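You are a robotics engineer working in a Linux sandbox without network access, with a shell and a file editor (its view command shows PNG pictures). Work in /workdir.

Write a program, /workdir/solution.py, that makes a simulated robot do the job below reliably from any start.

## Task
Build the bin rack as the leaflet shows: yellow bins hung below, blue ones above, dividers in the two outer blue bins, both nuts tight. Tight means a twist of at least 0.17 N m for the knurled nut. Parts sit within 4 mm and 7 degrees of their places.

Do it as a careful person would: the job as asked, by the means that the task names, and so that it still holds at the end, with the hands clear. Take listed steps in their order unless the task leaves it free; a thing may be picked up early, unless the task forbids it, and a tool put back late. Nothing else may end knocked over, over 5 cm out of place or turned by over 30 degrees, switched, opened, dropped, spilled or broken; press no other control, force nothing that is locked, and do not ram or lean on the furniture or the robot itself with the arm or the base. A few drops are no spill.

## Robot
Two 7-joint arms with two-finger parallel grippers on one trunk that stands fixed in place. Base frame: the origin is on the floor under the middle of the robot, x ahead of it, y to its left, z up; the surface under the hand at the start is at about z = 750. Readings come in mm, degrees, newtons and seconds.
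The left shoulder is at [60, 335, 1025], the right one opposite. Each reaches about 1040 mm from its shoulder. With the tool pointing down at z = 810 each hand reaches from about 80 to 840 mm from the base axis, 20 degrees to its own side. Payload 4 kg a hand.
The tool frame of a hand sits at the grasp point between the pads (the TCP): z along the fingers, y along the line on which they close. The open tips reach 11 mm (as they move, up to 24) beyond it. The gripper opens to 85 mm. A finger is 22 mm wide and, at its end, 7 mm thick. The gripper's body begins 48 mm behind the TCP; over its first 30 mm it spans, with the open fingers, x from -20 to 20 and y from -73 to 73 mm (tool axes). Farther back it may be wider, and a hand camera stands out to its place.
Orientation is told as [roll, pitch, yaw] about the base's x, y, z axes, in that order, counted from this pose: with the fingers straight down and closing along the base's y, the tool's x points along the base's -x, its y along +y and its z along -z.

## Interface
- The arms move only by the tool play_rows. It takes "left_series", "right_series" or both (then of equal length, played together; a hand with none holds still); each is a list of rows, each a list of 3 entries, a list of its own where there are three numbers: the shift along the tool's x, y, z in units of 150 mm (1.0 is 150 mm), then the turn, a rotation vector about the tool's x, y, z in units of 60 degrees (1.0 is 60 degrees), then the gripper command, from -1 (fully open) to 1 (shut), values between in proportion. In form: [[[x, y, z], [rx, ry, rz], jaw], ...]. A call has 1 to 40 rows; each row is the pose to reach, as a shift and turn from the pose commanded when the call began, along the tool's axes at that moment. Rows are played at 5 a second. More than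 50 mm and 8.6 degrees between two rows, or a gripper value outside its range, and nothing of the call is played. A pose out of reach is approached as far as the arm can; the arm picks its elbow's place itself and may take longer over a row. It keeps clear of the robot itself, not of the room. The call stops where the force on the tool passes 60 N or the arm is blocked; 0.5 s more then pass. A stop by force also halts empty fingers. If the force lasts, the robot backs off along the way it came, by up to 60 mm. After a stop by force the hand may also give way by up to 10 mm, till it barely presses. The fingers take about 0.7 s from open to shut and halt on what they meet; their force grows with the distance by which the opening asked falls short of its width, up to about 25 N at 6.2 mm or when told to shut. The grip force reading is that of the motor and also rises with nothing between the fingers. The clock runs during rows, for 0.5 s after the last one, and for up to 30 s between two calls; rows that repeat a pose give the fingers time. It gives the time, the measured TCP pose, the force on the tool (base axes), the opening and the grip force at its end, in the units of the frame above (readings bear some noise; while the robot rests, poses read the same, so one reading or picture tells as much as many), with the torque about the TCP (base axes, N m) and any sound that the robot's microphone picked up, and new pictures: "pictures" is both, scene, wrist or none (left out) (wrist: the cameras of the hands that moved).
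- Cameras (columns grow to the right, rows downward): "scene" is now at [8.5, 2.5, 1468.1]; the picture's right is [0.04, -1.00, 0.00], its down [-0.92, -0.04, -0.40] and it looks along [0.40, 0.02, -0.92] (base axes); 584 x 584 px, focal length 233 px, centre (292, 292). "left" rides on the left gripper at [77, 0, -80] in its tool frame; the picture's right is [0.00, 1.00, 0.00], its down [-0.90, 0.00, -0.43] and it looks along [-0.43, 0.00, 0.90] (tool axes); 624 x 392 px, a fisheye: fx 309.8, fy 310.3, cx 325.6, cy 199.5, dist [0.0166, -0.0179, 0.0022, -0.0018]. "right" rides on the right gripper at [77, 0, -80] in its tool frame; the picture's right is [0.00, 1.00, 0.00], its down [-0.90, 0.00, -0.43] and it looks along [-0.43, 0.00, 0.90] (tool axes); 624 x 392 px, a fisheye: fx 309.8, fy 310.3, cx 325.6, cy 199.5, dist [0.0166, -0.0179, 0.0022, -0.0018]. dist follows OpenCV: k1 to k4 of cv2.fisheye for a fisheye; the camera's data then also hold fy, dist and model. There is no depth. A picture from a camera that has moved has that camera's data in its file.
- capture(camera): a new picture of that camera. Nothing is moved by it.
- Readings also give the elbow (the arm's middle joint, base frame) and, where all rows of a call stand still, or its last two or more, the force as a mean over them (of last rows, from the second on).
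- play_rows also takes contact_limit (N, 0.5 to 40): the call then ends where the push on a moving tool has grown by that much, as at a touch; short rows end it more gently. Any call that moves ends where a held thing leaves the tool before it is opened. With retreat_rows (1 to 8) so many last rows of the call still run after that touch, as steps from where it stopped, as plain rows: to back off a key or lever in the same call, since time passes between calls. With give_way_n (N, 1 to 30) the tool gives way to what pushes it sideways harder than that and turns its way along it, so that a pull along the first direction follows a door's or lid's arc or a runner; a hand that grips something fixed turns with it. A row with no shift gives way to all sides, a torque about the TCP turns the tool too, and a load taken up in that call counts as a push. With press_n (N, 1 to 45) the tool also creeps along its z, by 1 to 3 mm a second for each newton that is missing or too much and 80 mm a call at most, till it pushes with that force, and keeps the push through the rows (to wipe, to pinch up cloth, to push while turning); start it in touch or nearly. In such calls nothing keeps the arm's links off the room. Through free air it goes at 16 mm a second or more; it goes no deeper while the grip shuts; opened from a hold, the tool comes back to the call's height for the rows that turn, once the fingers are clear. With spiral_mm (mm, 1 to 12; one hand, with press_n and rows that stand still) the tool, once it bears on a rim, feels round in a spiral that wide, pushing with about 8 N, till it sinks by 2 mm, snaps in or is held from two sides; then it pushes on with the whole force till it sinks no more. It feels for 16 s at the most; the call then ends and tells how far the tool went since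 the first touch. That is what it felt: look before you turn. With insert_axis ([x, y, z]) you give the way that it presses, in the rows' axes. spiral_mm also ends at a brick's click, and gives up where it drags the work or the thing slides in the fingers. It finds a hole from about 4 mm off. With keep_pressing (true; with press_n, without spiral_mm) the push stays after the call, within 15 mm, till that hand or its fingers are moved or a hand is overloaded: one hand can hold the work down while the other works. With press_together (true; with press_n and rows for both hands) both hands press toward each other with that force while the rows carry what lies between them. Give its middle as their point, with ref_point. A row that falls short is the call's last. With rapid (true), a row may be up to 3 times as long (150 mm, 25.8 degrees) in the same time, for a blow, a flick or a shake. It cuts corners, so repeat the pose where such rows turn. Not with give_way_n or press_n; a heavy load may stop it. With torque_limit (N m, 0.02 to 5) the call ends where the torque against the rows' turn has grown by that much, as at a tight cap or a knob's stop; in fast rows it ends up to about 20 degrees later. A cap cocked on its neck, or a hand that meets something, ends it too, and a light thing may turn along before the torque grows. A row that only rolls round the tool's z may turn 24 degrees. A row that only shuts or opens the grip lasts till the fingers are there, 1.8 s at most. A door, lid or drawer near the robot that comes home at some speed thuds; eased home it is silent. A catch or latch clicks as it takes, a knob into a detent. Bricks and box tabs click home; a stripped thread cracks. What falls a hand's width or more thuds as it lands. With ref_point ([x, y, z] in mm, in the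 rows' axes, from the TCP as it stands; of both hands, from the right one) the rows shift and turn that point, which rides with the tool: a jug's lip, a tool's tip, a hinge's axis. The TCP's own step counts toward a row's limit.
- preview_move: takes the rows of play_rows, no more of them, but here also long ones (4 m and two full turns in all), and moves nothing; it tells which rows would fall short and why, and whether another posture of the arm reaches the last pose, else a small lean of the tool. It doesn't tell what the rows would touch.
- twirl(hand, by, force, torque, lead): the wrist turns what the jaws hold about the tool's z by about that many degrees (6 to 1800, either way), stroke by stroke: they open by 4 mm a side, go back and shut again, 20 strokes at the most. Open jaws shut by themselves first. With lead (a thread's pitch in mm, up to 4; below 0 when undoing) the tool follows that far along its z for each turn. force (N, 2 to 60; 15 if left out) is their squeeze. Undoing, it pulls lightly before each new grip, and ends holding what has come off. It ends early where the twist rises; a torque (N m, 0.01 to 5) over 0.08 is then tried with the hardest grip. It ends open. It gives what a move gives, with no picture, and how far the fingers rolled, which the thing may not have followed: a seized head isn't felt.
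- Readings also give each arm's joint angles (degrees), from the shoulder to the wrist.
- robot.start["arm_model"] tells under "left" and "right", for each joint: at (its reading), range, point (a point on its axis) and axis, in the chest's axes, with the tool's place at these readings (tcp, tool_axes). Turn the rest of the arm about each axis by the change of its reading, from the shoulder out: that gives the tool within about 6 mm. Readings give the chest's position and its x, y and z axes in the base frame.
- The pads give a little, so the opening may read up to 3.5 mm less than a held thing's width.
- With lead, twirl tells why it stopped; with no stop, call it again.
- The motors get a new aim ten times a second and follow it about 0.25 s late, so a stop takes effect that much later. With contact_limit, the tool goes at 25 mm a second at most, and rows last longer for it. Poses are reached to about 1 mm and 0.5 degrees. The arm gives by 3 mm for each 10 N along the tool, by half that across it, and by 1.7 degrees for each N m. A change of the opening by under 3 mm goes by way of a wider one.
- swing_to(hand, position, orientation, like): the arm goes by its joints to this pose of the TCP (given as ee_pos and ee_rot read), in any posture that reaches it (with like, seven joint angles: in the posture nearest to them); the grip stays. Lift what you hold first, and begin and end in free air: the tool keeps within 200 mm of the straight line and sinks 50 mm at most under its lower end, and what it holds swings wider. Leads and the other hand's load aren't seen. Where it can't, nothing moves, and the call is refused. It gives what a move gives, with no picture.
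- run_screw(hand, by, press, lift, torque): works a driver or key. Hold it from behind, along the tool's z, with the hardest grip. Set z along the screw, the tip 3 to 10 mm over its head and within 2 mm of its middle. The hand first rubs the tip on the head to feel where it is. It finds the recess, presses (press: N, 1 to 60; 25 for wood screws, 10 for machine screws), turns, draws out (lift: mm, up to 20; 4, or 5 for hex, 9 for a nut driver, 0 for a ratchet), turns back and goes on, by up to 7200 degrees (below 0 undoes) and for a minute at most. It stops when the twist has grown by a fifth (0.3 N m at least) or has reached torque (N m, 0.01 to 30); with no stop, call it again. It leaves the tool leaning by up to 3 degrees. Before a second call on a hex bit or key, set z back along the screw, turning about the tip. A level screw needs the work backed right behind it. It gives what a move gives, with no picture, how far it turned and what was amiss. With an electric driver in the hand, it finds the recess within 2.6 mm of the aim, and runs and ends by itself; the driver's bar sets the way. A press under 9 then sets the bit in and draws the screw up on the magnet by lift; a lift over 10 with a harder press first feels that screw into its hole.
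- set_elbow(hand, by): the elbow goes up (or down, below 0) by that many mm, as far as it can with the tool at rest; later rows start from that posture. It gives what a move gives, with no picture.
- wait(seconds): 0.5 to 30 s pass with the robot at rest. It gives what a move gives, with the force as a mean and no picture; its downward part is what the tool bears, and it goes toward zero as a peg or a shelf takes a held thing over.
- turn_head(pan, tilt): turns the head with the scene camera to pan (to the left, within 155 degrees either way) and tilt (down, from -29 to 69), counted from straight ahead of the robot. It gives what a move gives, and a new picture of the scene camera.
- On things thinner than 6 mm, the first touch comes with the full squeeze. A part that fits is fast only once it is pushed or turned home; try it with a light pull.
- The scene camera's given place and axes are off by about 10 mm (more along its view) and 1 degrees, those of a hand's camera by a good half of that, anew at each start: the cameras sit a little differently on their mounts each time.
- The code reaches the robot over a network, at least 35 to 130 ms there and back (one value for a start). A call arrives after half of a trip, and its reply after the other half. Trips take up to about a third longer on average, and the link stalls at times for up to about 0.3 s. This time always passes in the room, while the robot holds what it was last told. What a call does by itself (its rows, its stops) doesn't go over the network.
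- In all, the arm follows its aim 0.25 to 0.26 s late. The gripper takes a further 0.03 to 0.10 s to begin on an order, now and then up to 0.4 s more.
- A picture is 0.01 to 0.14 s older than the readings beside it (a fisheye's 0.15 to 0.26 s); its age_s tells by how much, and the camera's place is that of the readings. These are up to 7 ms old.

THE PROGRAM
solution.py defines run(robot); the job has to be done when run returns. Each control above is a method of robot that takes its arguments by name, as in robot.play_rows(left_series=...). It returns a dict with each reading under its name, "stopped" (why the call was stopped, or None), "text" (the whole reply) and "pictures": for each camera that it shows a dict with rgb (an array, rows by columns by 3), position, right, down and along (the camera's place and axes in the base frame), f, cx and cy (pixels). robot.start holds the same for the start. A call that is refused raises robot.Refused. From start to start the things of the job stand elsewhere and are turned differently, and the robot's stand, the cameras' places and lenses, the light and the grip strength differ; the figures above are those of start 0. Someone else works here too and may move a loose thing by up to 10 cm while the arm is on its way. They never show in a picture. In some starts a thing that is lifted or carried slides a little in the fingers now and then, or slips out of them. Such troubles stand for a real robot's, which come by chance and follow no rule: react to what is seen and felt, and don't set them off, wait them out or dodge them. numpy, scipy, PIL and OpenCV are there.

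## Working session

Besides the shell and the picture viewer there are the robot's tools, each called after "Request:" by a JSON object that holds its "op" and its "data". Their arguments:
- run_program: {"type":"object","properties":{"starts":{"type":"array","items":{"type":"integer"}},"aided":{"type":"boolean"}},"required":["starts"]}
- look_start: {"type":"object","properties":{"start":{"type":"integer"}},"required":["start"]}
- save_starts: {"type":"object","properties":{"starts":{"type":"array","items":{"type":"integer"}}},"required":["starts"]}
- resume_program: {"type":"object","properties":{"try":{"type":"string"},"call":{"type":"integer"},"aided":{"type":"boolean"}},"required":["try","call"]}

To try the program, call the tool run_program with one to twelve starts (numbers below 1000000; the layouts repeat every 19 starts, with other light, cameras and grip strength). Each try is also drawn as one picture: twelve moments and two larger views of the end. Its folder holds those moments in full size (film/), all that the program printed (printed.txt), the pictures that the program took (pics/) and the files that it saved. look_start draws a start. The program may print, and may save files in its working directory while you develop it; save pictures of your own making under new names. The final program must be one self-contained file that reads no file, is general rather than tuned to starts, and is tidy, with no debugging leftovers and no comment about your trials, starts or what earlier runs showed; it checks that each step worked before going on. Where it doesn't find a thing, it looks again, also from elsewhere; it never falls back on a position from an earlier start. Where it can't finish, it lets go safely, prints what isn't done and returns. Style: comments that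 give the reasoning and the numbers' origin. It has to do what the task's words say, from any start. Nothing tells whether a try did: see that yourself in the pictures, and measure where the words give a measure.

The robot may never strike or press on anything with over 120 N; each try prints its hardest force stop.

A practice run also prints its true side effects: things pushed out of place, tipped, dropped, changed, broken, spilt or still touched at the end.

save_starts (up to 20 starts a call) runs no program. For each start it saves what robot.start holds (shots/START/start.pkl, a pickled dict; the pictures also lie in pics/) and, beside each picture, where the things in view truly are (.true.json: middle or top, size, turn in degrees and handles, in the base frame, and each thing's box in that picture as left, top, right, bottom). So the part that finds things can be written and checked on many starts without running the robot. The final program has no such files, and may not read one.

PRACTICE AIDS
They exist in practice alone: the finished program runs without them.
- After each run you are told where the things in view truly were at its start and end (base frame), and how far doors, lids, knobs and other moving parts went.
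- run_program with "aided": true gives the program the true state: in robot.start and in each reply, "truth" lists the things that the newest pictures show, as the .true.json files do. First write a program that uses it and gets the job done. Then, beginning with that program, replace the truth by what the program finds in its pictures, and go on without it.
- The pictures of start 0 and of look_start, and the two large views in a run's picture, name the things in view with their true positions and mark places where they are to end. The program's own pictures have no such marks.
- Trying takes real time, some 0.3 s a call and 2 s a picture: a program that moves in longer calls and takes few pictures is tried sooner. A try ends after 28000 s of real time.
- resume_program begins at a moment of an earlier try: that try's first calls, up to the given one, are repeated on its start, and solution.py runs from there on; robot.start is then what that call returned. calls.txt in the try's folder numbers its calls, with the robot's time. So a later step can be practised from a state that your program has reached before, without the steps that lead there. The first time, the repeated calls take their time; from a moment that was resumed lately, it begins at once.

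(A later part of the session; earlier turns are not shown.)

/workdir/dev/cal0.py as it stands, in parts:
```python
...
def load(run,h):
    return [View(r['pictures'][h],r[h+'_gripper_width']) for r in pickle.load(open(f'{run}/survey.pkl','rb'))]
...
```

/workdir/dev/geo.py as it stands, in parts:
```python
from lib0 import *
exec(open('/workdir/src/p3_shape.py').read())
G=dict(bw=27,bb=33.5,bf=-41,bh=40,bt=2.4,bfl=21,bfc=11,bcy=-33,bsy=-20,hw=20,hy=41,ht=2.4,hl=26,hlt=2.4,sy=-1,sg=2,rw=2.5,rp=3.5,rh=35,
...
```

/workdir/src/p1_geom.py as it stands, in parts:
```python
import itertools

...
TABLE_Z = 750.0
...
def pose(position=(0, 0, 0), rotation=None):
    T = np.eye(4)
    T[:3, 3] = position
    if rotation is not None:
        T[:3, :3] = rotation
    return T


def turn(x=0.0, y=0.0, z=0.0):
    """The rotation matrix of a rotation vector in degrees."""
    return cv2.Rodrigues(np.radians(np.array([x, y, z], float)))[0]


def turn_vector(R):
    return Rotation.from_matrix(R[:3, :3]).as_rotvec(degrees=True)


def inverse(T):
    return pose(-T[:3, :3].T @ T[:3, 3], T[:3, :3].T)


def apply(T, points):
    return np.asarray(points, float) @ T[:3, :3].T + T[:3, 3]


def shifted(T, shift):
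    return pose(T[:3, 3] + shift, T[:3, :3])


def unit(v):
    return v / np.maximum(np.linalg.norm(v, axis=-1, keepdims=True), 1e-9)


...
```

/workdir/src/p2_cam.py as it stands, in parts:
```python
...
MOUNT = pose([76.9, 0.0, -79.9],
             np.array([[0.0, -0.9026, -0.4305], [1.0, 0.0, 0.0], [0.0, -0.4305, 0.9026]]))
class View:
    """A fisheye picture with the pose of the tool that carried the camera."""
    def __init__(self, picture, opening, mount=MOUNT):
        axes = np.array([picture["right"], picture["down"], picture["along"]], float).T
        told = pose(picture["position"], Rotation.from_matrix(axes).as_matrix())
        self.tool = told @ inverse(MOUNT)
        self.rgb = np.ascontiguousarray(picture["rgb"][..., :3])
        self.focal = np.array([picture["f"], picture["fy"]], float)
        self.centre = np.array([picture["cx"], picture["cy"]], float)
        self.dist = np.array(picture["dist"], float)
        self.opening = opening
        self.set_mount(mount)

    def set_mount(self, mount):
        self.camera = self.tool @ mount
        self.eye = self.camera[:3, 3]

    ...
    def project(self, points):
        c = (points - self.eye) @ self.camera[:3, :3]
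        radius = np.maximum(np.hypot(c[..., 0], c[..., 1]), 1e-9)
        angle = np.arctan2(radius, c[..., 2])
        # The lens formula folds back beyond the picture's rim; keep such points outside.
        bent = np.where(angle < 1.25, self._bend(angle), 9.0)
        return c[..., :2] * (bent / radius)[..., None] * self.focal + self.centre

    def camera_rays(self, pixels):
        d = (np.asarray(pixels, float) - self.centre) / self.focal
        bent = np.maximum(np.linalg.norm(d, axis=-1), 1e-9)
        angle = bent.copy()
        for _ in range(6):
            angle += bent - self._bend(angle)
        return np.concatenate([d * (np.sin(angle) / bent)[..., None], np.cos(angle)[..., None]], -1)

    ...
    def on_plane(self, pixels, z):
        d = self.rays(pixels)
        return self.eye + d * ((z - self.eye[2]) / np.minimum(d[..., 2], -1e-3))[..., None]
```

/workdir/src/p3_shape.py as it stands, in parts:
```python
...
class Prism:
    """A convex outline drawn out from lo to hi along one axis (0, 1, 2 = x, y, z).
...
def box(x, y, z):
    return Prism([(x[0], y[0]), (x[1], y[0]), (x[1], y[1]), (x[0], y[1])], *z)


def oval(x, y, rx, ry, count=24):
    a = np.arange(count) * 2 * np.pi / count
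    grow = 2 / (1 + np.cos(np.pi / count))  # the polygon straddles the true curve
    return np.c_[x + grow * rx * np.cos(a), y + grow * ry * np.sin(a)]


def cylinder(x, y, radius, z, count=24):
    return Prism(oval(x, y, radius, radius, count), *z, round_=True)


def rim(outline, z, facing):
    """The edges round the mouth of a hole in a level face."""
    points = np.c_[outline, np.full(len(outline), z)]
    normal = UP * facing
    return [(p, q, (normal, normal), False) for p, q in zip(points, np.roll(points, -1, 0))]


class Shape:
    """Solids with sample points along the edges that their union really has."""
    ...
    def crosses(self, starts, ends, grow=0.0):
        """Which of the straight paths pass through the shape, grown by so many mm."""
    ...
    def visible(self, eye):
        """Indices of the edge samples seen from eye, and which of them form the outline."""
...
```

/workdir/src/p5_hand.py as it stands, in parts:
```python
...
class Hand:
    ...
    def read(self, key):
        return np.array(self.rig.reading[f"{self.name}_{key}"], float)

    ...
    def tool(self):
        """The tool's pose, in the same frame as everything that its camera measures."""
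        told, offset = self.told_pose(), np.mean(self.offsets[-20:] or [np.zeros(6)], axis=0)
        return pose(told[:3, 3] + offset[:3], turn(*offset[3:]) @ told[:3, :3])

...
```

View /workdir/tmp/a.png

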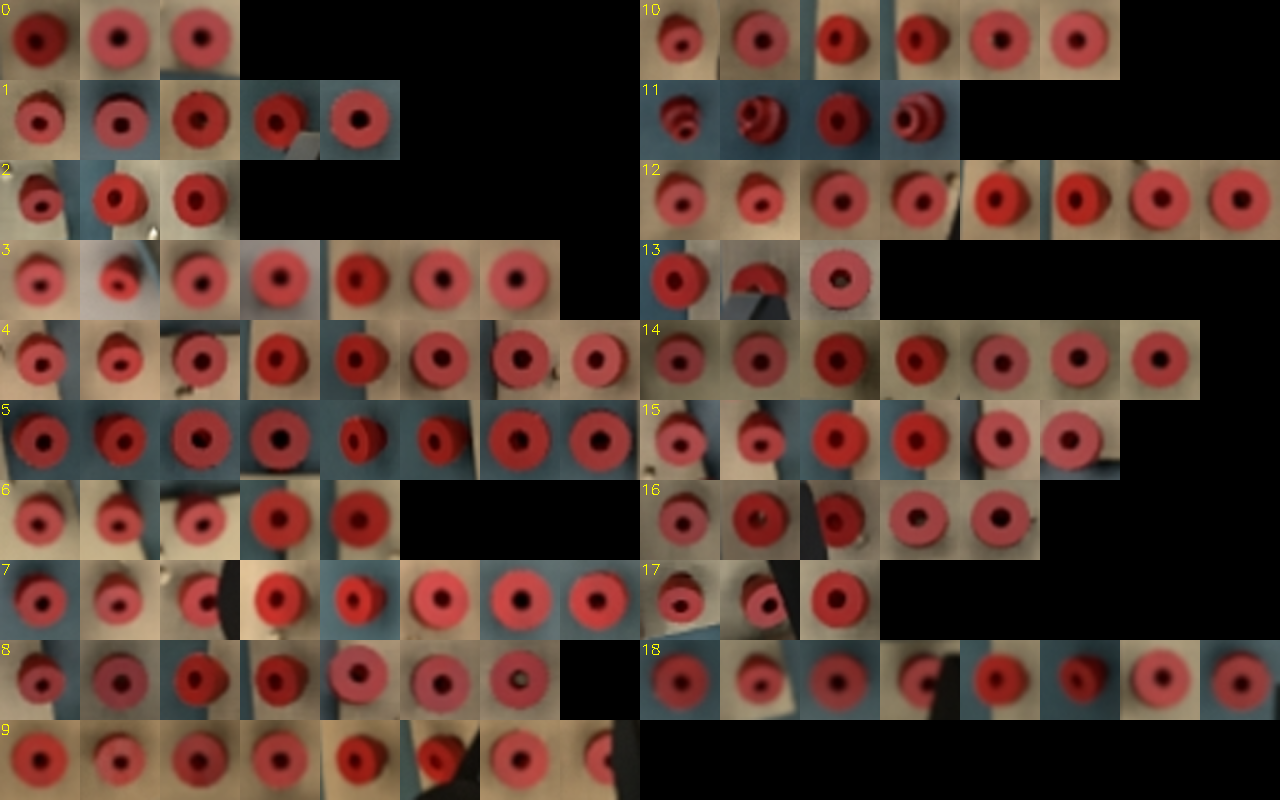

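```bash
cd /workdir; cat > src/p3b_parts.py <<'E'


# ----------------------------------------------------------------------------
# The kit's parts and the gripper, as measured in hand-camera pictures (mm)
# ----------------------------------------------------------------------------
POST_X, POST_TOP, COLLAR_TOP = 150.0, 160.0, 12.0
BLOCK_HEIGHT, SLEEVE_HEIGHT, SIGN_BLOCK_HEIGHT, NUT_HEIGHT = 36.0, 36.0, 17.5, 20.0
NOTCHES = (-102.0, -34.0, 34.0, 102.0)
BIN_WALL, HOOK_Y, HOOK_Z, SLOT_Y = 2.6, 36.1, 37.4, -1.8  # the middle and ceiling of the hook's gap


def make_bin():
    """Origin under its middle, +y toward the hook."""
    side = [(-32, 0), (33.7, 0), (33.7, 39.4), (-20.6, 39.4), (-40.7, 21), (-40.7, 10.3)]
    inner = (BIN_WALL - 26.9, 26.9 - BIN_WALL)
    solids = [Prism(side, s * 26.9, s * inner[1], 0) for s in (-1, 1)]
    solids += [box(inner, (31.1, 33.7), (0, 39.4)), box(inner, (-32, 31.1), (0, BIN_WALL)),
               box(inner, (-40.7, -38.1), (10.3, 21)),
               Prism([(-32, 0), (-32, BIN_WALL), (-38.1, 10.3), (-40.7, 10.3)], *inner, 0),
               box((-20, 20), (33.7, 40.7), (37, 39.4)), box((-20, 20), (38.3, 40.7), (26.4, 37))]
    solids += [box((s * inner[1], s * 21.3), (SLOT_Y + 2 * t, SLOT_Y + 5.6 * t), (BIN_WALL, 35.2))
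               for s in (-1, 1) for t in (-1, 1)]  # the ribs that form the divider's slots
    return Shape(solids)


def make_crosspiece(height, between):
    """Two end blocks with holes for the posts, and what joins them; x runs along it."""
    blocks = [box((s * 139.1, s * 160.9), (-8.9, 8.9), (0, height)) for s in (-1, 1)]
    rims = [edge for s in (-1, 1) for z, facing in ((height, 1), (0, -1))
            for edge in rim(oval(s * POST_X, 0, 5.4, 4.5, 12), z, facing)]
    return Shape(blocks + between, rims)


def make_rail():
    teeth = [Prism([(x - 12.8, 35.6), (x + 12.8, 35.6), (x + 10, 41.6), (x - 10, 41.6)], -1.6, 1.6, 1)
             for x in (-68, 0, 68)]
    teeth += [Prism([(s * 123.2, 35.6), (s * 138.7, 35.6), (s * 136, 41.6), (s * 126, 41.6)], -1.6, 1.6, 1)
              for s in (-1, 1)]
    return make_crosspiece(35.6, teeth + [box((-139.1, 139.1), (-1.6, 1.6), (0, 35.6))])


def make_turned(steps, bore):
    """A round part from (radius, bottom, top) steps, with a hole through it."""
    hole = oval(0, 0, bore, bore, 12)
    return Shape([cylinder(0, 0, radius, z) for radius, *z in steps],
                 rim(hole, steps[-1][2], 1) + rim(hole, 0, -1))


SHAPES = {
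    # The foot's origin lies between the posts; the bins hang over its plate, on the -y side.
    "foot": Shape([box((-165, 165), (-109.5, 20.5), (0, 5.5))]
                  + [cylinder(s * POST_X, 0, radius, z, 16) for s in (-1, 1)
                     for radius, z in ((8.8, (5.5, COLLAR_TOP)), (3.9, (COLLAR_TOP, POST_TOP)))]),
    "bin": make_bin(),
    "rail": make_rail(),
    "sign": make_crosspiece(17.2, [box((-139.1, 139.1), (-4.8, 4.8), (9.3, 17.2)),
                                   box((-99.7, 99.7), (-1.7, 1.7), (17.2, 51.3))]),
    "sleeve": make_turned([(9.8, 0, 35.7)], 4.9),
    "nut": make_turned([(7.9, 0, 9.7), (12, 9.7, NUT_HEIGHT)], 4.0),
    "divider": Shape([box((-23.2, 23.2), (-1.4, 1.4), (0, 34)), box((-10.9, 10.9), (-1.4, 1.4), (34, 47.3))]),
}


def tip_depth(opening):
    """How far the fingertips reach beyond the TCP: they swing on links 57.15 mm long."""
    return 11 + np.sqrt(57.15 ** 2 - (opening / 2 - 5.5) ** 2) - np.sqrt(57.15 ** 2 - 37.05 ** 2)


@functools.lru_cache(None)
def pad_shape(opening):
    y, tip = opening / 2 + 0.15, tip_depth(opening)
    return Shape([box((-10.8, 10.8), (s * y, s * (y + 7)), (tip - 37.5, tip)) for s in (-1, 1)], spacing=1.5)


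@functools.lru_cache(None)
def gripper_shape(opening, with_camera=True):
    """The hand at an opening in whole mm, a little larger than it is."""
    y, tip = opening / 2, tip_depth(opening)
    solids = [box((-20, 20), (-38, 38), (-100, -48))]
    for s in (-1, 1):
        solids += [box((-11, 11), (s * y, s * (y + 7)), (tip - 38, tip)),
                   Prism([(s * (y + 7), tip - 5), (s * (y + 11), tip - 7), (s * (y + 14), tip - 20),
                          (s * (y + 14), tip - 44), (s * (y + 7), tip - 44)], -9, 9, 0),
                   Prism([(s * y, tip - 39), (s * (y + 33), tip - 42), (s * max(y + 33, 60), -100), (s * 5, -100)],
                         -19, 19, 0)]
    if with_camera:
        solids += [cylinder(0, 0, 45, (-310, -100), 8), box((-55, -20), (-16, 16), (-122, -82)),
                   box((64, 99), (-14, 14), (-118, -80)), box((20, 72), (-47, 47), (-168, -112))]
    return Shape(solids, spacing=6)


class Part:
    def __init__(self, kind, T, colour=None):
        self.kind, self.pose, self.colour = kind, T, colour
        self.shape = SHAPES[kind]
        self.placed = False

    @property
    def middle(self):
        return apply(self.pose, self.shape.middle)

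    def __str__(self):
        return f"{self.colour} bin" if self.kind == "bin" else self.kind
E
sed -i 's/^import itertools/import functools\nimport itertools/' src/p1_geom.py
python - <<'E'
import re
s=open('/workdir/src/p3_shape.py').read()
if not s.startswith('\n'): s='\n\n'+s
open('/workdir/src/p3a_shape.py','w').write(s.rstrip('\n')+'\n')
s=open('/workdir/src/p1_geom.py').read(); open('/workdir/src/p1_geom.py','w').write(s.rstrip('\n')+'\n')
s=open('/workdir/src/p2_cam.py').read()
s='\n\n'+s.lstrip('\n')
s=s.replace('''        self.opening = opening
        self.set_mount(mount)
''','''        self.opening = opening
        self.image = cv2.GaussianBlur(self.rgb.astype(np.float32), (0, 0), 0.6)
        self.set_mount(mount)
''')
s=s.rstrip('\n')+'''

    def shows(self, pixels):
        """Which pixels lie well inside both the picture and the lens's image circle."""
        height, width = self.rgb.shape[:2]
        x, y = pixels[..., 0], pixels[..., 1]
        return ((x > 5) & (x < width - 6) & (y > 5) & (y < height - 6)
                & (np.hypot(x - self.centre[0], y - self.centre[1]) < 312))

    def sample(self, pixels, image=None):
        return cv2.remap(self.image if image is None else image, pixels.astype(np.float32), None, cv2.INTER_LINEAR)

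    def edges_near(self, points, tangents, reach):
        """The three strongest picture edges within reach pixels of each model point.

        Gives the points' pixels, the normals there, and the edges' offsets and contrasts.
        """
        pixels = self.project(points)
        along = unit(self.project(points + 0.5 * tangents) - pixels)
        across = np.c_[-along[:, 1], along[:, 0]]
        offsets = np.arange(-reach - 1, reach + 1.01, 0.5)
        line = pixels[:, None] + offsets[None, :, None] * across[:, None]
        profile = sum(cv2.remap(self.image, (line + a * along[:, None]).astype(np.float32), None, cv2.INTER_CUBIC)
                      for a in (-1.2, 0, 1.2)) / 3
        # Contrast counts relative to the brightness there, so that shade and exposure matter little.
        step = np.linalg.norm(profile[:, 2:] - profile[:, :-2], axis=2)
        step /= 0.5 * np.linalg.norm(profile, axis=2).mean(1, keepdims=True) + 40
        peaks = np.where((step[:, 1:-1] > step[:, 2:]) & (step[:, 1:-1] >= step[:, :-2]), step[:, 1:-1], 0)
        best = np.argsort(-peaks, axis=1)[:, :3]
        a, b, c = (np.take_along_axis(step, best + k, 1) for k in (0, 1, 2))
        fine = np.clip(0.25 * (a - c) / np.minimum(a - 2 * b + c, -1e-6), -0.5, 0.5)
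        return pixels, across, offsets[best + 2] + fine, np.take_along_axis(peaks, best, 1)
'''
open('/workdir/src/p2_cam.py','w').write(s)
E
mv src/p3_shape.py dev/old_shape.py
cat > src/p6_fit.py <<'E'


# ----------------------------------------------------------------------------
# Fitting models to the edges in pictures
# ----------------------------------------------------------------------------
FULL_CONTRAST = 0.15  # an edge this strong counts fully


def nudged(T, step, centre):
    """T shifted by step[:3] and turned by step[3:] about a centre, all in base axes."""
    R = turn(*step[3:])
    return pose(centre + step[:3] + R @ (T[:3, 3] - centre), R @ T[:3, :3])


def in_sight(view, points, blockers):
    """Which points the view shows, past the fingers and the other parts."""
    seen = view.shows(view.project(points))
    fingers = gripper_shape(round(view.opening), False)
    for shape, T, grow in [(fingers, view.tool, 0.8)] + [(p.shape, p.pose, 0.3) for p in blockers]:
        if not seen.any():
            break
        back = inverse(T)
        starts, eye = apply(back, points[seen]), apply(back, view.eye)
        way = eye - starts
        share = np.clip(((shape.middle - starts) * way).sum(1) / (way * way).sum(1), 0, 1)
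        near = np.linalg.norm(starts + share[:, None] * way - shape.middle, axis=1) < shape.radius + 1
        if near.any():
            starts = starts[near] + 1.5 * unit(way[near])
            seen[np.flatnonzero(seen)[near]] = ~shape.crosses(starts, eye + 0 * starts, grow)
    return seen


class Sight:
    """The edge samples of one shape that one view shows, and how well the picture bears them out."""

    def __init__(self, view, shape, index, outline):
        self.view = view
        self.points, self.tangents = shape.points[index], shape.tangents[index]
        # Inner edges are often faint or doubled, so the outline counts more.
        self.weights = np.where(outline, 1.0, 0.4) * np.minimum(1, shape.lengths[index] / 2.5)

    @classmethod
    def of_part(cls, view, part, blockers):
        index, outline = part.shape.visible(apply(inverse(part.pose), view.eye))
        seen = in_sight(view, apply(part.pose, part.shape.points[index]), [b for b in blockers if b is not part])
        return cls(view, part.shape, index[seen], outline[seen])

    @classmethod
    def of_pads(cls, view):
        """The ends of the finger pads, where they stand out against the room."""
        pads = pad_shape(round(view.opening, 1))
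        index, outline = pads.visible(apply(inverse(view.tool), view.eye))
        points = pads.points[index]
        free = (outline & (points[:, 2] > tip_depth(view.opening) - 24)
                & (np.abs(points[:, 1]) < view.opening / 2 + 6))
        return cls(view, pads, index[free], outline[free])

    def equations(self, T, blur):
        """Points, their pull (pixels per mm of shift), the misfits and their weights.

        blur, in pixels, is how far off an edge may be and still be taken for the model's.
        """
        view, points = self.view, apply(T, self.points)
        pixels, across, offsets, contrast = view.edges_near(points, self.tangents @ T[:3, :3].T,
                                                            np.ceil(max(3, 2.2 * blur)))
        belief = np.minimum(contrast / FULL_CONTRAST, 1) * np.exp(-offsets ** 2 / (2 * blur ** 2))
        total = belief.sum(1)
        self.support = belief.max(1)
        pull = np.stack([((view.project(points + 0.01 * e) - pixels) * across).sum(1) / 0.01 for e in np.eye(3)], 1)
        return points, pull, (belief * offsets).sum(1) / (total + 1e-9), self.weights * total / (total + 0.1)


def twist_columns(points, pull, centre):
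    return np.c_[pull, np.radians(np.cross(points - centre, pull))]


def fit(part, views, blockers, spread, blurs=(3, 2, 1.4, 1, 0.7, 0.7), axes=np.eye(3)):
    """Moves the part onto the edges in the views and gives the share of its edges that they bear out.

    spread: how far its pose may be off, along and about the given axes (mm and degrees).
    """
    first, centre = part.pose, part.middle
    basis = np.kron(np.eye(2), axes) * np.asarray(spread, float)
    moved, sights = np.zeros(6), []
    for step, blur in enumerate(blurs):
        if step % 3 == 0:
            sights = [s for s in (Sight.of_part(v, part, blockers) for v in views) if len(s.points) > 4]
            if not sights:
                return 0.0
        H, g = np.zeros((6, 6)), np.zeros(6)
        for sight in sights:
            points, pull, misfit, weight = sight.equations(part.pose, blur)
            J = twist_columns(points, pull, part.middle) @ basis
            H += J.T @ (J * weight[:, None])
            g += J.T @ (weight * misfit)
        # Neighbouring samples share their errors, hence a noise of 1.5 pixels; the soft
        # matching holds a step back, hence the 1.3.
        moved += 1.3 * np.linalg.solve(H / 1.5 ** 2 + np.eye(6), g / 1.5 ** 2 - moved)
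        part.pose = nudged(first, basis @ moved, centre)
    part.seen = sum(s.weights.sum() for s in sights)
    return sum(s.weights @ s.support for s in sights) / part.seen


def find_mount(views):
    """A first guess of the camera's place on the tool, from where the pads show."""
    sights = [Sight.of_pads(view) for view in views]
    best = np.zeros(3)
    for pitch, count in ((2.0, 7), (0.7, 3)):  # the camera may be some 12 mm off its given place
        shifts = best + pitch * np.array(list(itertools.product(range(-count, count + 1), repeat=3)))
        score = 0
        for sight in sights:
            view = sight.view
            light = np.log(cv2.GaussianBlur(view.image.mean(2), (0, 0), 1.3 * pitch) + 15)
            slope = np.dstack([cv2.Sobel(light, -1, 1, 0), cv2.Sobel(light, -1, 0, 1)]) * pitch
            points = apply(view.tool, sight.points[::2])
            along = unit(view.project(points + sight.tangents[::2] @ view.tool[:3, :3].T) - view.project(points))
            found = view.sample(view.project(points - (shifts @ view.tool[:3, :3].T)[:, None]), slope)
            score = score + np.minimum(np.abs(found[..., 0] * along[:, 1] - found[..., 1] * along[:, 0]), 2).mean(1)
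        best = shifts[np.argmax(score)]
    return shifted(MOUNT, best)


def calibrate(mount, views, parts, blurs=(3, 2.5, 2, 1.5, 1.2, 1, 0.8, 0.7, 0.7)):
    """The camera's pose on the tool at which the pads and the parts agree best in all views."""
    size = 6 + 6 * len(parts)
    # A step's cost: the mount and the parts may move, but by a few mm and degrees at a time.
    damping = np.diag(np.tile([0.3, 0.3, 0.3, 1.0, 1.0, 1.0], len(parts) + 1))
    for step, blur in enumerate(blurs):
        for view in views:
            view.set_mount(mount)
        if step % 3 == 0:
            sights = [(None, Sight.of_pads(view)) for view in views]
            sights += [(i, Sight.of_part(view, part, parts)) for view in views for i, part in enumerate(parts)
                       if np.linalg.norm(part.middle - view.eye) < 480]
        H, g = damping.copy(), np.zeros(size)
        for i, sight in sights:
            if len(sight.points) < 5:
                continue
            view = sight.view
            points, pull, misfit, weight = sight.equations(view.tool if i is None else parts[i].pose, blur)
            J, columns = -twist_columns(points, pull, view.eye) @ np.kron(np.eye(2), view.camera[:3, :3]), np.arange(6)
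            if i is not None:
                J, columns = np.c_[J, twist_columns(points, pull, parts[i].middle)], np.r_[0:6, 6 * i + 6:6 * i + 12]
            H[np.ix_(columns, columns)] += J.T @ (J * weight[:, None])
            g[columns] += J.T @ (weight * misfit)
        steps = 1.3 * np.linalg.solve(H, g).reshape(-1, 6)
        mount = mount @ pose(steps[0, :3], turn(*steps[0, 3:]))
        for part, change in zip(parts, steps[1:]):
            part.pose = nudged(part.pose, change, part.middle)
    for view in views:
        view.set_mount(mount)
    return mount
E
cat > dev/lib.py <<'E'
import pickle,sys,time,glob,json
for f in sorted(glob.glob('/workdir/src/p[0-9]*.py')): exec(compile(open(f).read(),f,'exec'))
np.set_printoptions(precision=2,suppress=True,linewidth=170)
NM={'small bin':'bin','bin rail':'rail','header sign':'sign','rack foot':'foot','spacer sleeve':'sleeve','bin divider':'divider'}
def truth(s):
    out=[]
    for o in json.load(open(f'/workdir/shots/{s%19}/pics/000_scene.true.json'))['things']:
        k=NM[o['name']]; T=pose([*o['centre'][:2],o['centre'][2]-o['size'][2]/2],turn(z=o['yaw']))
        if k=='foot': T=T@pose([0,45,0])
        p=Part(k,T); p.tilt=o['tilt']; out.append(p)
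    return out
def survey(s):
    S=pickle.load(open(f'/workdir/surv/{s}.pkl','rb'))
    return {h:[View(r['pictures'][h],r[h+'_gripper_width']) for r in S] for h in('left','right')}
def tile(ims,n,path='/workdir/tmp/a.png'):
    ims=[i if i.ndim==3 else np.dstack([i]*3) for i in ims]
    H=max(i.shape[0] for i in ims);W=max(i.shape[1] for i in ims)
    ims=[np.pad(i,((0,H-i.shape[0]),(0,W-i.shape[1]),(0,0))) for i in ims]
    while len(ims)%n: ims.append(ims[0]*0)
    cv2.imwrite(path,np.vstack([np.hstack(ims[i:i+n]) for i in range(0,len(ims),n)]))
def overlay(v,parts,z=2,pads=True,gamma=0.7,crop=None):
    im=cv2.resize((255*(v.rgb[...,::-1]/255.)**gamma).astype('u1'),None,fx=z,fy=z,interpolation=cv2.INTER_CUBIC)
    for T,s in [(p.pose,Sight.of_part(v,p,parts)) for p in parts]+([(v.tool,Sight.of_pads(v))] if pads else []):
        if len(s.points)<2: continue
        s.equations(T,0.8)
        for u,w in zip(v.project(apply(T,s.points)),s.support): cv2.circle(im,tuple(np.round(((u+.5)*z-.5)*16).astype(int)),13,(0,255,0) if w>0.25 else (0,0,255),-1,cv2.LINE_AA,4)
    if crop is not None: im=im[max(0,int(crop[1]*z)):int(crop[3]*z),max(0,int(crop[0]*z)):int(crop[2]*z)]
    return im
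def md(m): d=inverse(MOUNT)@m; return np.r_[d[:3,3],turn_vector(d)]
E
cat > /tmp/k.py <<'E'
import sys; sys.path.insert(0,'dev')
from lib import *
M={}
for s in range(19):
    V=survey(s); out=[]
    for h in V:
        t=time.time(); m0=find_mount(V[h]); t1=time.time()
        m1=calibrate(m0,V[h],[],(3,2,1.5,1,0.7,0.7))
        P=[p for p in truth(s) if p.tilt<1 and (p.kind=='foot' or (p.pose[1,3]>0)==(h=='left'))]
        m=calibrate(m1,V[h],P); M[s,h]=m,m1,m0
        e=np.array([p.pose[:3,3]-q.pose[:3,3] for p,q in zip(P,[p for p in truth(s) if p.tilt<1 and (p.kind=='foot' or (p.pose[1,3]>0)==(h=='left'))])])
        print(s,h[0],md(m),'d0',(md(m0)-md(m))[:3].round(1),'d1',(md(m1)-md(m)).round(1),'e',np.median(e,0).round(1),e.std(0).round(1),'%.0f %.0f'%(t1-t,time.time()-t1))
    if s==5: break
pickle.dump(M,open('tmp/mounts.pkl','wb'))
tile([overlay(V['right'][i],P,3,crop=(120,200,530,392)) for i in (0,3)],1)
E
python /tmp/k.py
```

```text
0 l [-1.45 10.87  2.29  3.5  -0.32  0.1 ] d0 [-0.5 -5.6  2.3] d1 [ 0.5  1.  -0.2  0.5 -0.2  0.1] e [-0.2 -1.4 -2.6] [1.4 2.5 2. ] 0 1
0 r [ 2.29  1.22  2.53  3.55 -0.46 -0.07] d0 [-1.  -5.2  2.9] d1 [-0.3  1.  -0.3  0.4  0.1  0. ] e [-0.3 -0.4 -2. ] [3.2 2.4 6.9] 0 1
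1 l [ 0.09  6.36 -6.22  2.52  0.15 -0.44] d0 [ 0.6 -4.3  2. ] d1 [ 0.4  1.7 -0.6  0.7 -0.1  0.1] e [-0.1  1.1 -0.3] [1.8 2.2 3.2] 0 1
1 r [-2.28  4.17 -3.14  3.11  0.01 -1.07] d0 [ 1.  -5.9  3.8] d1 [ 0.7  1.1  0.   0.5 -0.2  0.5] e [-0.4 -0.1 -1.2] [1.4 2.8 3.9] 0 1
2 l [ 0.91  3.11 -7.62  3.02  0.32  0.36] d0 [ 0.4 -5.3  2.8] d1 [-0.2  1.  -0.2  0.4  0.  -0.1] e [ 0.5 -0.2  3. ] [2.7 1.5 2.4] 0 1
2 r [-3.25  6.1  -6.02  3.11  0.06  0.08] d0 [-0.  -5.5  1.8] d1 [-0.4  1.  -0.6  0.5  0.2  0.1] e [0.3 1.7 4.3] [1.3 1.2 1.6] 0 1
3 l [ 2.95  6.19 -2.47  2.95  0.23  0.12] d0 [ 0.3 -5.3  2.1] d1 [ 0.2  1.2 -0.4  0.5 -0.1  0. ] e [1.5 1.1 0.1] [1.9 2.8 6.8] 0 1
3 r [ 2.87 11.98  5.51  3.54  0.61 -0.  ] d0 [ 1.1 -6.1  2.4] d1 [ 0.2 -0.2  0.1 -0.1 -0.1 -0.2] e [ 0.8  0.7 -1.3] [1.5 1.  3.9] 0 1
4 l [-6.79  1.32 -2.96  3.2   0.15 -0.14] d0 [ 0.1 -6.4  2.7] d1 [ 0.1  0.8 -0.4  0.3 -0.   0.1] e [ 1.8 -0.2  0.9] [1.4 2.  3. ] 0 1
4 r [ 5.18  8.37 -6.85  2.69 -0.62 -0.09] d0 [-1.2 -5.1  1.6] d1 [-0.6  0.3 -0.3  0.3  0.3  0. ] e [0.4 1.2 2.2] [1.9 1.3 2.3] 0 1
5 l [ 2.94  3.95 -2.61  3.46  1.02 -0.64] d0 [ 2.4 -5.4  2.6] d1 [ 0.2  1.4 -0.5  0.6 -0.1  0.1] e [-0.2 -0.2  0.8] [1.7 1.6 4. ] 0 1
5 r [-1.12  7.45  9.38  3.17  0.19  0.24] d0 [ 0.4 -5.1  2.7] d1 [-0.4  0.4 -0.   0.2  0.2 -0.1] e [-2.   1.9 -0.1] [1.7 1.8 2.4] 0 1
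```

View /workdir/tmp/a.png

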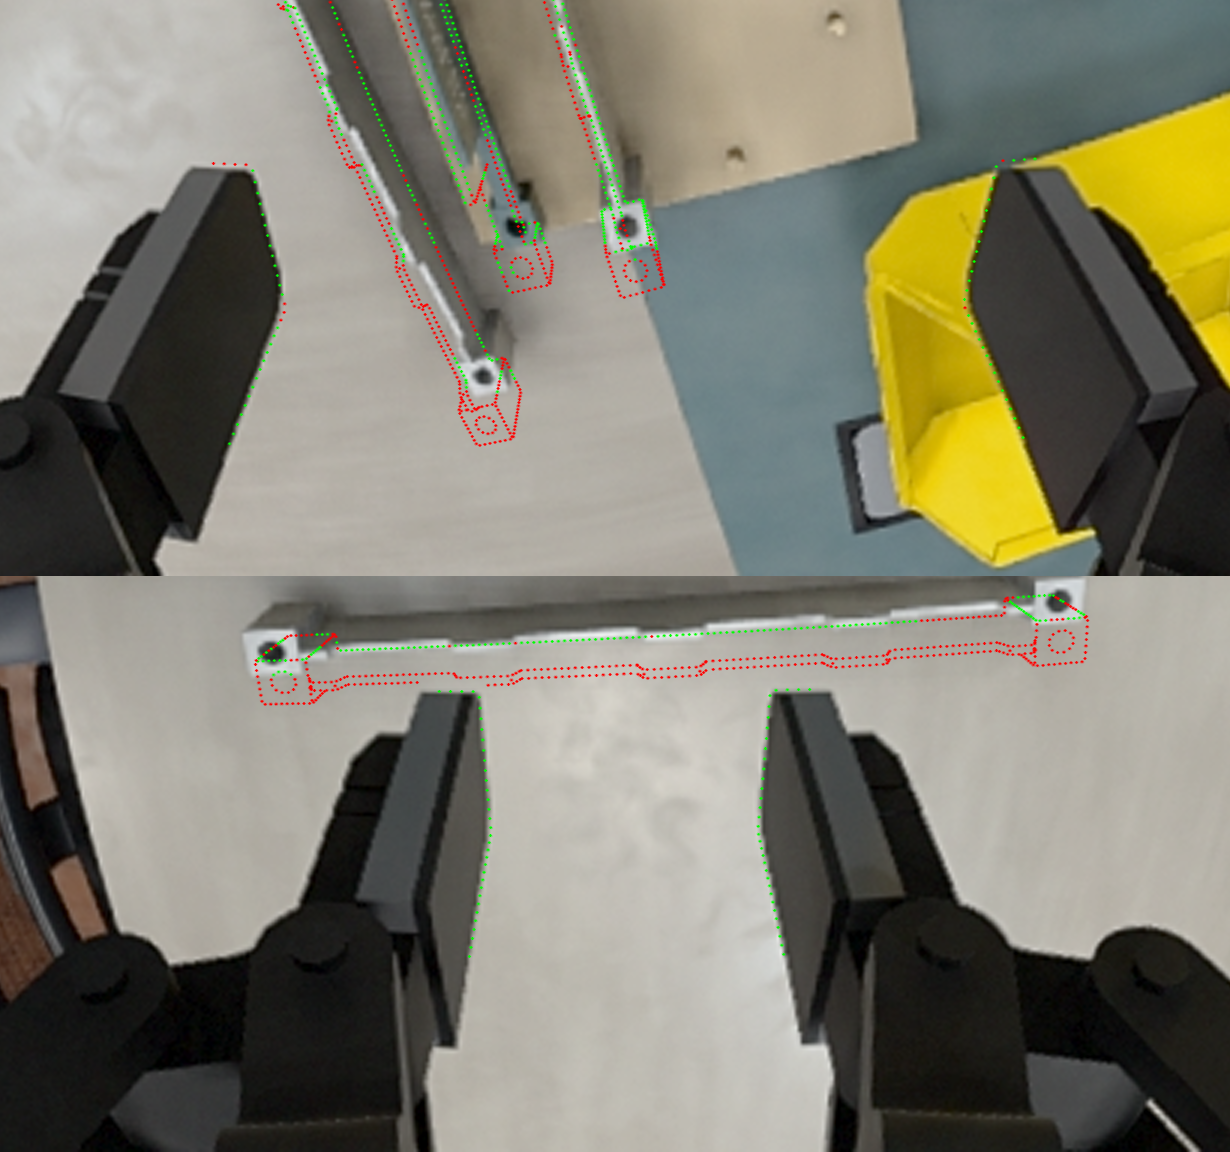

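```bash
cd /workdir; sed -i 's/^def calibrate(mount, views, parts, blurs=(3, 2.5, 2, 1.5, 1.2, 1, 0.8, 0.7, 0.7)):/def calibrate(mount, views, parts, blurs=(3, 2.5, 2, 1.5, 1.2, 1, 0.8, 0.7, 0.7), pads=True):/; s/sights = \[(None, Sight.of_pads(view)) for view in views\]/sights = [(None, Sight.of_pads(view)) for view in views if pads]/' src/p6_fit.py
cat > /tmp/k.py <<'E'
import sys; sys.path.insert(0,'dev')
from lib import *
M={}; R=[]
for s in range(19):
    V=survey(s); out=[]
    for h in V:
        m0=find_mount(V[h])
        sel=lambda:[p for p in truth(s) if p.tilt<1 and p.kind!='divider' and (p.kind=='foot' or (p.pose[1,3]>0)==(h=='left'))]
        P=sel(); m=calibrate(m0,V[h],P,(4,4,3,3,2,2,1.5,1.2,1,0.8,0.7,0.7,0.7,0.7,0.7),pads=False); M[s,h]=m,m0
        e=np.array([p.pose[:3,3]-q.pose[:3,3] for p,q in zip(P,sel())])
        if s<5: print(s,h[0],md(m),'d0',(md(m0)-md(m))[:3].round(1),'e',np.median(e,0).round(1),e.std(0).round(1))
        for v in V[h]:
            si=Sight.of_pads(v); pts,pull,mis,w=si.equations(v.tool,2.0)
            R.append((s,h,v.opening,si.points,si.tangents,pull@v.tool[:3,:3],mis,w,np.median(e,0)))
pickle.dump(M,open('tmp/mounts.pkl','wb'));pickle.dump(R,open('tmp/padres.pkl','wb'))
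print(np.mean([md(m[0]) for m in M.values()],0),np.std([md(m[0]) for m in M.values()],0))
E=np.array([r[-1] for r in R]); print('e',E.mean(0),E.std(0))
for op in(85,60,35,10):
    for name,f,ax in(('tip near (along y)',lambda p,t:abs(t[:,1])>.9,2),('tip inner (along x)',lambda p,t:abs(t[:,0])>.9,2),('far edge',lambda p,t:abs(t[:,2])>.9,1)):
        for sd in(-1,1):
            x=[]
            for r in R:
                if abs(r[2]-op)>3: continue
                m=f(r[3],r[4])&(r[3][:,1]*sd>0)
                if m.any(): x.append(np.sum(r[7][m]*r[6][m]*r[5][m,ax])/np.sum(r[7][m]*r[5][m,ax]**2+1e-9))
            print(op,name,sd,'%.2f %.2f'%(np.median(x),1.48*np.median(abs(x-np.median(x)))) if x else '',end=' | ')
    print()
E
time python /tmp/k.py
```

```text
0 l [-0.6   6.05  3.72  0.27 -0.48  0.24] d0 [-1.4 -0.8  0.9] e [ 0.7 -0.2 -1.1] [0.1 0.2 1.3]
0 r [ 2.72 -4.79  5.3  -0.37 -0.46 -0.05] d0 [-1.4  0.8  0.1] e [-1.  -0.3 -1. ] [0.7 0.4 1.9]
1 l [ 1.06  1.86 -4.65 -0.24  0.01 -0.29] d0 [-0.4  0.2  0.4] e [ 0.4 -0.8 -0.8] [0.3 1.  1.1]
1 r [-1.23 -0.73 -0.71  0.14 -0.12 -0.79] d0 [-0.1 -1.   1.3] e [-0.   0.5 -1. ] [0.2 0.4 0.7]
2 l [ 1.44 -1.59 -6.69 -0.09  0.3   0.29] d0 [-0.1 -0.6  1.9] e [-0.1 -0.5  0.3] [0.6 0.4 1.1]
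2 r [-3.    1.37 -4.6  -0.02  0.23  0.04] d0 [-0.3 -0.8  0.3] e [-1.7  0.7  0.1] [0.5 0.3 1.3]
3 l [ 4.12  0.48 -1.15 -0.55  0.04  0.15] d0 [-0.8  0.5  0.8] e [-0.1  0.  -0.4] [0.4 0.5 0.3]
3 r [ 3.57  6.02  7.44 -0.14  0.31 -0.05] d0 [ 0.4 -0.1  0.5] e [ 0.6  2.1 -0.5] [0.3 0.4 1.8]
4 l [-5.87 -4.98 -0.02 -0.41 -0.11 -0.17] d0 [-0.8 -0.1 -0.2] e [ 0.3 -0.  -2.4] [0.4 0.3 0.6]
4 r [ 4.8   2.9  -4.45 -0.26 -0.33 -0.05] d0 [-0.8  0.4 -0.8] e [-0.7 -0.9 -1.2] [0.3 1.  0.9]
[ 1.18  0.22  0.22 -0.1   0.1   0.08] [3.35 3.1  6.73 0.37 0.38 0.38]
e [-0.13 -0.01 -0.89] [0.96 0.82 0.69]
85 tip near (along y) -1 -0.85 0.76 | 85 tip near (along y) 1 -0.75 0.90 | 85 tip inner (along x) -1 0.93 0.50 | 85 tip inner (along x) 1 -0.14 0.58 | 85 far edge -1 0.46 0.20 | 85 far edge 1 0.11 0.19 | 
60 tip near (along y) -1 -0.71 0.75 | 60 tip near (along y) 1 -0.82 0.72 | 60 tip inner (along x) -1 1.36 0.66 | 60 tip inner (along x) 1 -0.17 0.72 | 60 far edge -1 0.48 0.19 | 60 far edge 1 0.04 0.13 | 
35 tip near (along y) -1 -0.76 0.78 | 35 tip near (along y) 1 -0.82 0.90 | 35 tip inner (along x) -1 1.36 0.94 | 35 tip inner (along x) 1 -1.29 1.20 | 35 far edge -1 0.42 0.22 | 35 far edge 1 0.21 0.20 | 
10 tip near (along y) -1 -1.16 1.08 | 10 tip near (along y) 1 -0.96 0.93 | 10 tip inner (along x) -1 2.22 2.09 | 10 tip inner (along x) 1 -5.97 6.86 | 10 far edge -1 0.23 0.20 | 10 far edge 1 0.25 0.17 | 
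real	1m6.514s
user	1m6.693s
sys	0m0.296s
```

```bash
cd /workdir; python - <<'E'
s=open('src/p3b_parts.py').read()
s=s.replace('''    y, tip = opening / 2 + 0.15, tip_depth(opening)
    return Shape([box((-10.8, 10.8), (s * y''','''    """The finger ends as the camera sees them; their near edge is bevelled."""
    y, tip = opening / 2, tip_depth(opening) + 0.3
    return Shape([box((-10.8, 10.0), (s * y''')
open('src/p3b_parts.py','w').write(s)
s=open('src/p6_fit.py').read()
s=s.replace(", pads=True):","):").replace(" for view in views if pads]"," for view in views]")
s=s.replace('''def calibrate(''','''def matched_rays(views):
    """Pairs of rays, in camera axes, to the same spots in two views: (view, view, rays, rays)."""
    sift, found = cv2.SIFT_create(1500, contrastThreshold=0.02), []
    for view in views:
        # Laid flat on the table, a spot looks much the same from anywhere.
        grid = Grid(view.on_plane([view.centre[0], 130.0], TABLE_Z)[:2], (420, 420), 1.3)
        pixels, valid = grid.pixels(view, TABLE_Z + 25)
        grey = view.sample(pixels).mean(2)
        grey = np.clip(128 * (grey / max(np.median(grey[valid]), 1)) ** 0.7, 0, 255).astype(np.uint8)
        spots, codes = sift.detectAndCompute(grey, cv2.erode(valid.astype(np.uint8), np.ones((9, 9))))
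        if len(spots) > 10:
            spots = view.sample(np.array([[s.pt for s in spots]]), pixels)[0]
            found.append((view, view.camera_rays(spots), codes))
    pairs = []
    for (a, rays_a, codes_a), (b, rays_b, codes_b) in itertools.combinations(found, 2):
        good = [(m.queryIdx, m.trainIdx) for m, n in cv2.BFMatcher().knnMatch(codes_a, codes_b, 2)
                if m.distance < 0.75 * n.distance]
        if good and np.linalg.norm(a.eye - b.eye) > 60:
            i, j = np.array(good).T
            pairs.append((a, b, rays_a[i], rays_b[j]))
    return pairs


def crossings(pairs):
    """Where the matched rays pass each other, how far apart, and the sine of their angle."""
    columns = []
    for a, b, rays_a, rays_b in pairs:
        u, v, base = rays_a @ a.camera[:3, :3].T, rays_b @ b.camera[:3, :3].T, b.eye - a.eye
        normal = np.cross(u, v)
        sine = np.maximum(np.linalg.norm(normal, axis=1), 1e-3)
        depth = (np.cross(base, v) * normal).sum(1) / sine ** 2
        columns.append((a.eye + u * depth[:, None], normal @ base / sine, sine))
    return (np.concatenate(c) for c in zip(*columns))


def level_mount(mount, views, pairs):
    """Turns the camera about the pads, which it already sees aright, till matched rays meet."""
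    def turned(angles):
        trial = nudged(mount, np.r_[0, 0, 0, angles], np.array([0.0, 0.0, 15.0]))
        for view in views:
            view.set_mount(trial)
        return trial

    turned(np.zeros(3))
    points, apart, sine = crossings(pairs)
    likely = (np.abs(apart) < 15) & (sine > 0.15) & (np.abs(points[:, 2] - TABLE_Z - 100) < 130)

    def misfit(angles):
        turned(angles)
        return np.r_[list(crossings(pairs))[1][likely], angles]

    return turned(least_squares(misfit, np.zeros(3), loss="cauchy", f_scale=1.5, diff_step=1e-3).x)


def calibrate(''')
s=s.replace('''def nudged(''','''class Grid:
    """A level patch of the room as a picture: columns along x, rows along y."""

    def __init__(self, centre, half_size, pitch):
        self.pitch = pitch
        self.origin = np.asarray(centre, float) - half_size
        self.size = tuple(8 * int(np.ceil(2 * half / pitch / 8)) for half in half_size)

    def place(self, column, row):
        return self.origin + self.pitch * np.array([column, row], float)

    def points(self, z, every=1):
        x, y = (self.pitch * (np.arange(0, n, every) + (every - 1) / 2) + o for n, o in zip(self.size, self.origin))
        return np.stack(np.broadcast_arrays(x[None], y[:, None], float(z)), -1)

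    def pixels(self, view, z):
        """Where the patch, at height z, lies in a view, and where the view shows it."""
        pixels = cv2.resize(view.project(self.points(z, 4)).astype(np.float32), self.size)
        return pixels, view.sample(pixels, clear_pixels(view)) > 0.99


def clear_pixels(view):
    """The part of a picture that shows the room rather than the fingers or the lens's rim."""
    if view.clear is None:
        height, width = view.rgb.shape[:2]
        view.clear = view.shows(np.dstack(np.meshgrid(np.arange(width), np.arange(height)))).astype(np.float32)
        for solid in gripper_shape(round(view.opening), False).solids:
            corners = solid.corners.copy()
            corners[:, 2] = np.maximum(corners[:, 2], -62)  # farther back they are out of the picture
            outline = cv2.convexHull(view.project(apply(view.tool, corners)).astype(np.int32))
            cv2.fillConvexPoly(view.clear, outline, 0)
            cv2.polylines(view.clear, [outline], True, 0, 9)
    return view.clear


def nudged(''')
open('src/p6_fit.py','w').write(s)
s=open('src/p2_cam.py').read()
s=s.replace("        self.set_mount(mount)\n\n    def set_mount","        self.clear = None\n        self.set_mount(mount)\n\n    def set_mount")
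open('src/p2_cam.py','w').write(s)
E
cat > /tmp/k.py <<'E'
import sys; sys.path.insert(0,'dev')
from lib import *
M=pickle.load(open('tmp/mounts.pkl','rb')); D=[]; ims=[]; M2={}
for s in range(19):
    V=survey(s); C=[]
    for h in V:
        t=time.time(); m0=find_mount(V[h])
        for v in V[h]: v.set_mount(m0)
        pairs=matched_rays(V[h]); m=level_mount(m0,V[h],pairs); M2[s,h]=m
        P,ap,sn=crossings(pairs); ok=(abs(ap)<1.5)&(sn>0.2)&(P[:,2]>775)&(P[:,2]<1080); C.append(P[ok])
        D.append(md(m)-md(M[s,h][0]))
        if s<2: print(s,h,D[-1],len(P),ok.sum(),time.time()-t)
    if s in(0,2,11):
        g=Grid((600,-50),(400,700),2.0); acc=0;n=1e-3
        for v in V['left']+V['right']:
            px,ok=g.pixels(v,765); w=ok*np.maximum(0,(v.eye[2]-765)/np.linalg.norm(g.points(765)-v.eye,axis=2))**8; acc=acc+v.sample(px)*w[...,None]; n=n+w
        im=(acc/n[...,None])[...,::-1].astype('u1').copy()
        for p in np.vstack(C):
            c=cv2.applyColorMap(np.array([[np.clip((p[2]-750)/300*255,0,255)]],'u1'),cv2.COLORMAP_JET)[0,0].tolist()
            cv2.circle(im,tuple(((p[:2]-g.origin)/2).astype(int)),2,c,-1)
        ims.append(im)
print(np.mean(D,0),np.std(D,0),abs(np.array(D)).max(0)); pickle.dump(M2,open('tmp/mounts2.pkl','wb'))
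tile(ims,3)
E
time python /tmp/k.py
```

```text
0 left [-0.42 -0.62  1.4  -0.02  0.04  0.04] 2077 501 1.266211748123169
0 right [-0.75 -0.62  1.61 -0.03  0.1  -0.02] 600 61 0.9717378616333008
1 left [-0.6  -0.71  1.17 -0.03  0.04  0.03] 1080 268 1.0446369647979736
1 right [-0.27 -0.43  2.13  0.01  0.03  0.06] 1157 135 0.985975980758667
[-0.46 -0.71  1.31 -0.03  0.05 -0.  ] [0.34 0.48 0.69 0.07 0.05 0.05] [1.1  1.94 3.18 0.2  0.15 0.1 ]
real	0m40.957s
user	0m45.673s
sys	0m4.474s
```

View /workdir/tmp/a.png

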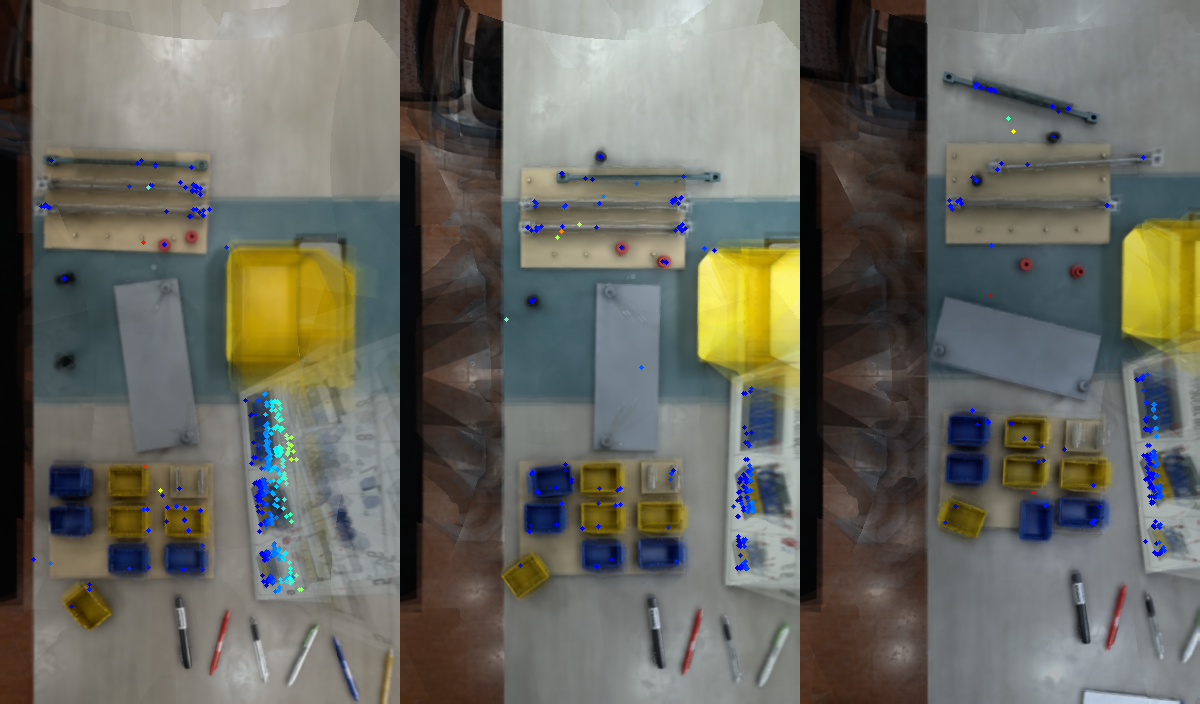

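```bash
cd /workdir; cat > /tmp/k.py <<'E'
import sys; sys.path.insert(0,'dev')
from lib import *
M=pickle.load(open('tmp/mounts2.pkl','rb')); C={}
for s in range(19):
    V=survey(s); P=truth(s)
    for h in V:
        for v in V[h]:
            v.set_mount(M[s,h]); g=Grid(v.on_plane([v.centre[0],130.],750)[:2],(300,300),8); px,ok=g.pixels(v,750); ok&=g.points(750)[...,0]>400
            c=v.sample(px)[ok]; lum=c.max(1); ref=np.percentile(lum,75)
            C.setdefault('ref',[]).append([ref,0,0,0,0])
            for p in P:
                if p.tilt>1 or np.linalg.norm(p.middle-v.eye)>450: continue
                core={'bin':[[x,y,20] for x in(-15,15) for y in(-20,20)],'rail':[[x,0,18] for x in(-150,-100,0,100,150)],'sign':[[x,0,35] for x in(-90,-40,0,40,90)]+[[130,0,13],[-130,0,13]],'foot':[[x,y,5] for x in(-100,0,100) for y in(-80,-20)],'sleeve':[[0,0,18],[4,0,25],[0,4,10]],'divider':[[-10,0,28],[10,0,28],[0,0,38]]}[p.kind]
                pts=apply(p.pose,core); ok=in_sight(v,pts,[q for q in P if q is not p])
                if not ok.any(): continue
                c=v.sample(v.project(pts[ok])[None])[0]; r,g_,b=c.T; m=c.max(1)+10
                f=np.c_[m/ref,(np.minimum(r,g_)-b)/m,(b-np.maximum(r,g_))/m,(r-np.maximum(g_,b))/m,(c.max(1)-c.min(1))/m]
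                k=p.kind if p.kind!='bin' else 'yellow' if np.median(f[:,1])>0 else 'blue'
                C.setdefault(k,[]).extend(f)
            for k,q in(('table',[[600,-680,750],[500,600,750]]),('mat',[apply(P[0].pose,[[0,45,0]])[0]])):
                pts=np.array(q,float); ok=in_sight(v,pts,P)&(np.linalg.norm(pts-v.eye,axis=1)<480)
                if ok.any():
                    c=v.sample(v.project(pts[ok])[None])[0]; r,g_,b=c.T; m=c.max(1)+10
                    C.setdefault(k,[]).extend(np.c_[m/ref,(np.minimum(r,g_)-b)/m,(b-np.maximum(r,g_))/m,(r-np.maximum(g_,b))/m,(c.max(1)-c.min(1))/m])
print('lum, yellow, blue, red, chroma: 2/50/98 pct')
for k,c in C.items(): print(k,len(c),' | '.join(str(np.percentile(np.array(c)[:,i],[2,50,98])) for i in range(5)))
E
time python /tmp/k.py
```

```text
lum, yellow, blue, red, chroma: 2/50/98 pct
ref 380 [111.3  144.36 189.27] | [0. 0. 0.] | [0. 0. 0.] | [0. 0. 0.] | [0. 0. 0.]
foot 966 [0.65 1.   1.24] | [-0.2  -0.07  0.07] | [-0.25  0.03  0.11] | [-0.2  -0.07  0.19] | [0.01 0.08 0.25]
yellow 1891 [0.32 0.66 1.15] | [0.31 0.61 0.71] | [-0.91 -0.84 -0.46] | [0.11 0.22 0.41] | [0.46 0.84 0.91]
divider 746 [0.76 1.03 1.37] | [-0.04  0.06  0.15] | [-0.41 -0.07  0.02] | [-0.05  0.01  0.25] | [0.02 0.07 0.41]
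blue 1898 [0.18 0.45 0.96] | [-0.83 -0.74 -0.33] | [0.24 0.6  0.69] | [-0.83 -0.74 -0.33] | [0.33 0.74 0.83]
mat 141 [0.48 0.78 1.11] | [-0.35 -0.18  0.11] | [-0.18  0.02  0.09] | [-0.35 -0.19  0.08] | [0.02 0.19 0.35]
sleeve 625 [0.07 0.22 0.53] | [-0.27 -0.07  0.17] | [-0.28  0.03  0.14] | [-0.27 -0.07  0.12] | [0.01 0.09 0.29]
table 109 [0.87 1.03 1.37] | [-0.05  0.06  0.13] | [-0.35 -0.08  0.02] | [-0.05  0.02  0.22] | [0.01 0.08 0.35]
rail 1182 [0.36 0.77 1.42] | [-0.13  0.04  0.18] | [-0.29 -0.06  0.06] | [-0.13  0.01  0.12] | [0.01 0.08 0.29]
sign 529 [0.3  0.59 0.94] | [-0.29 -0.08  0.19] | [-0.22 -0.03  0.09] | [-0.29 -0.11  0.05] | [0.06 0.17 0.3 ]
real	0m4.178s
user	0m4.253s
sys	0m0.220s
```

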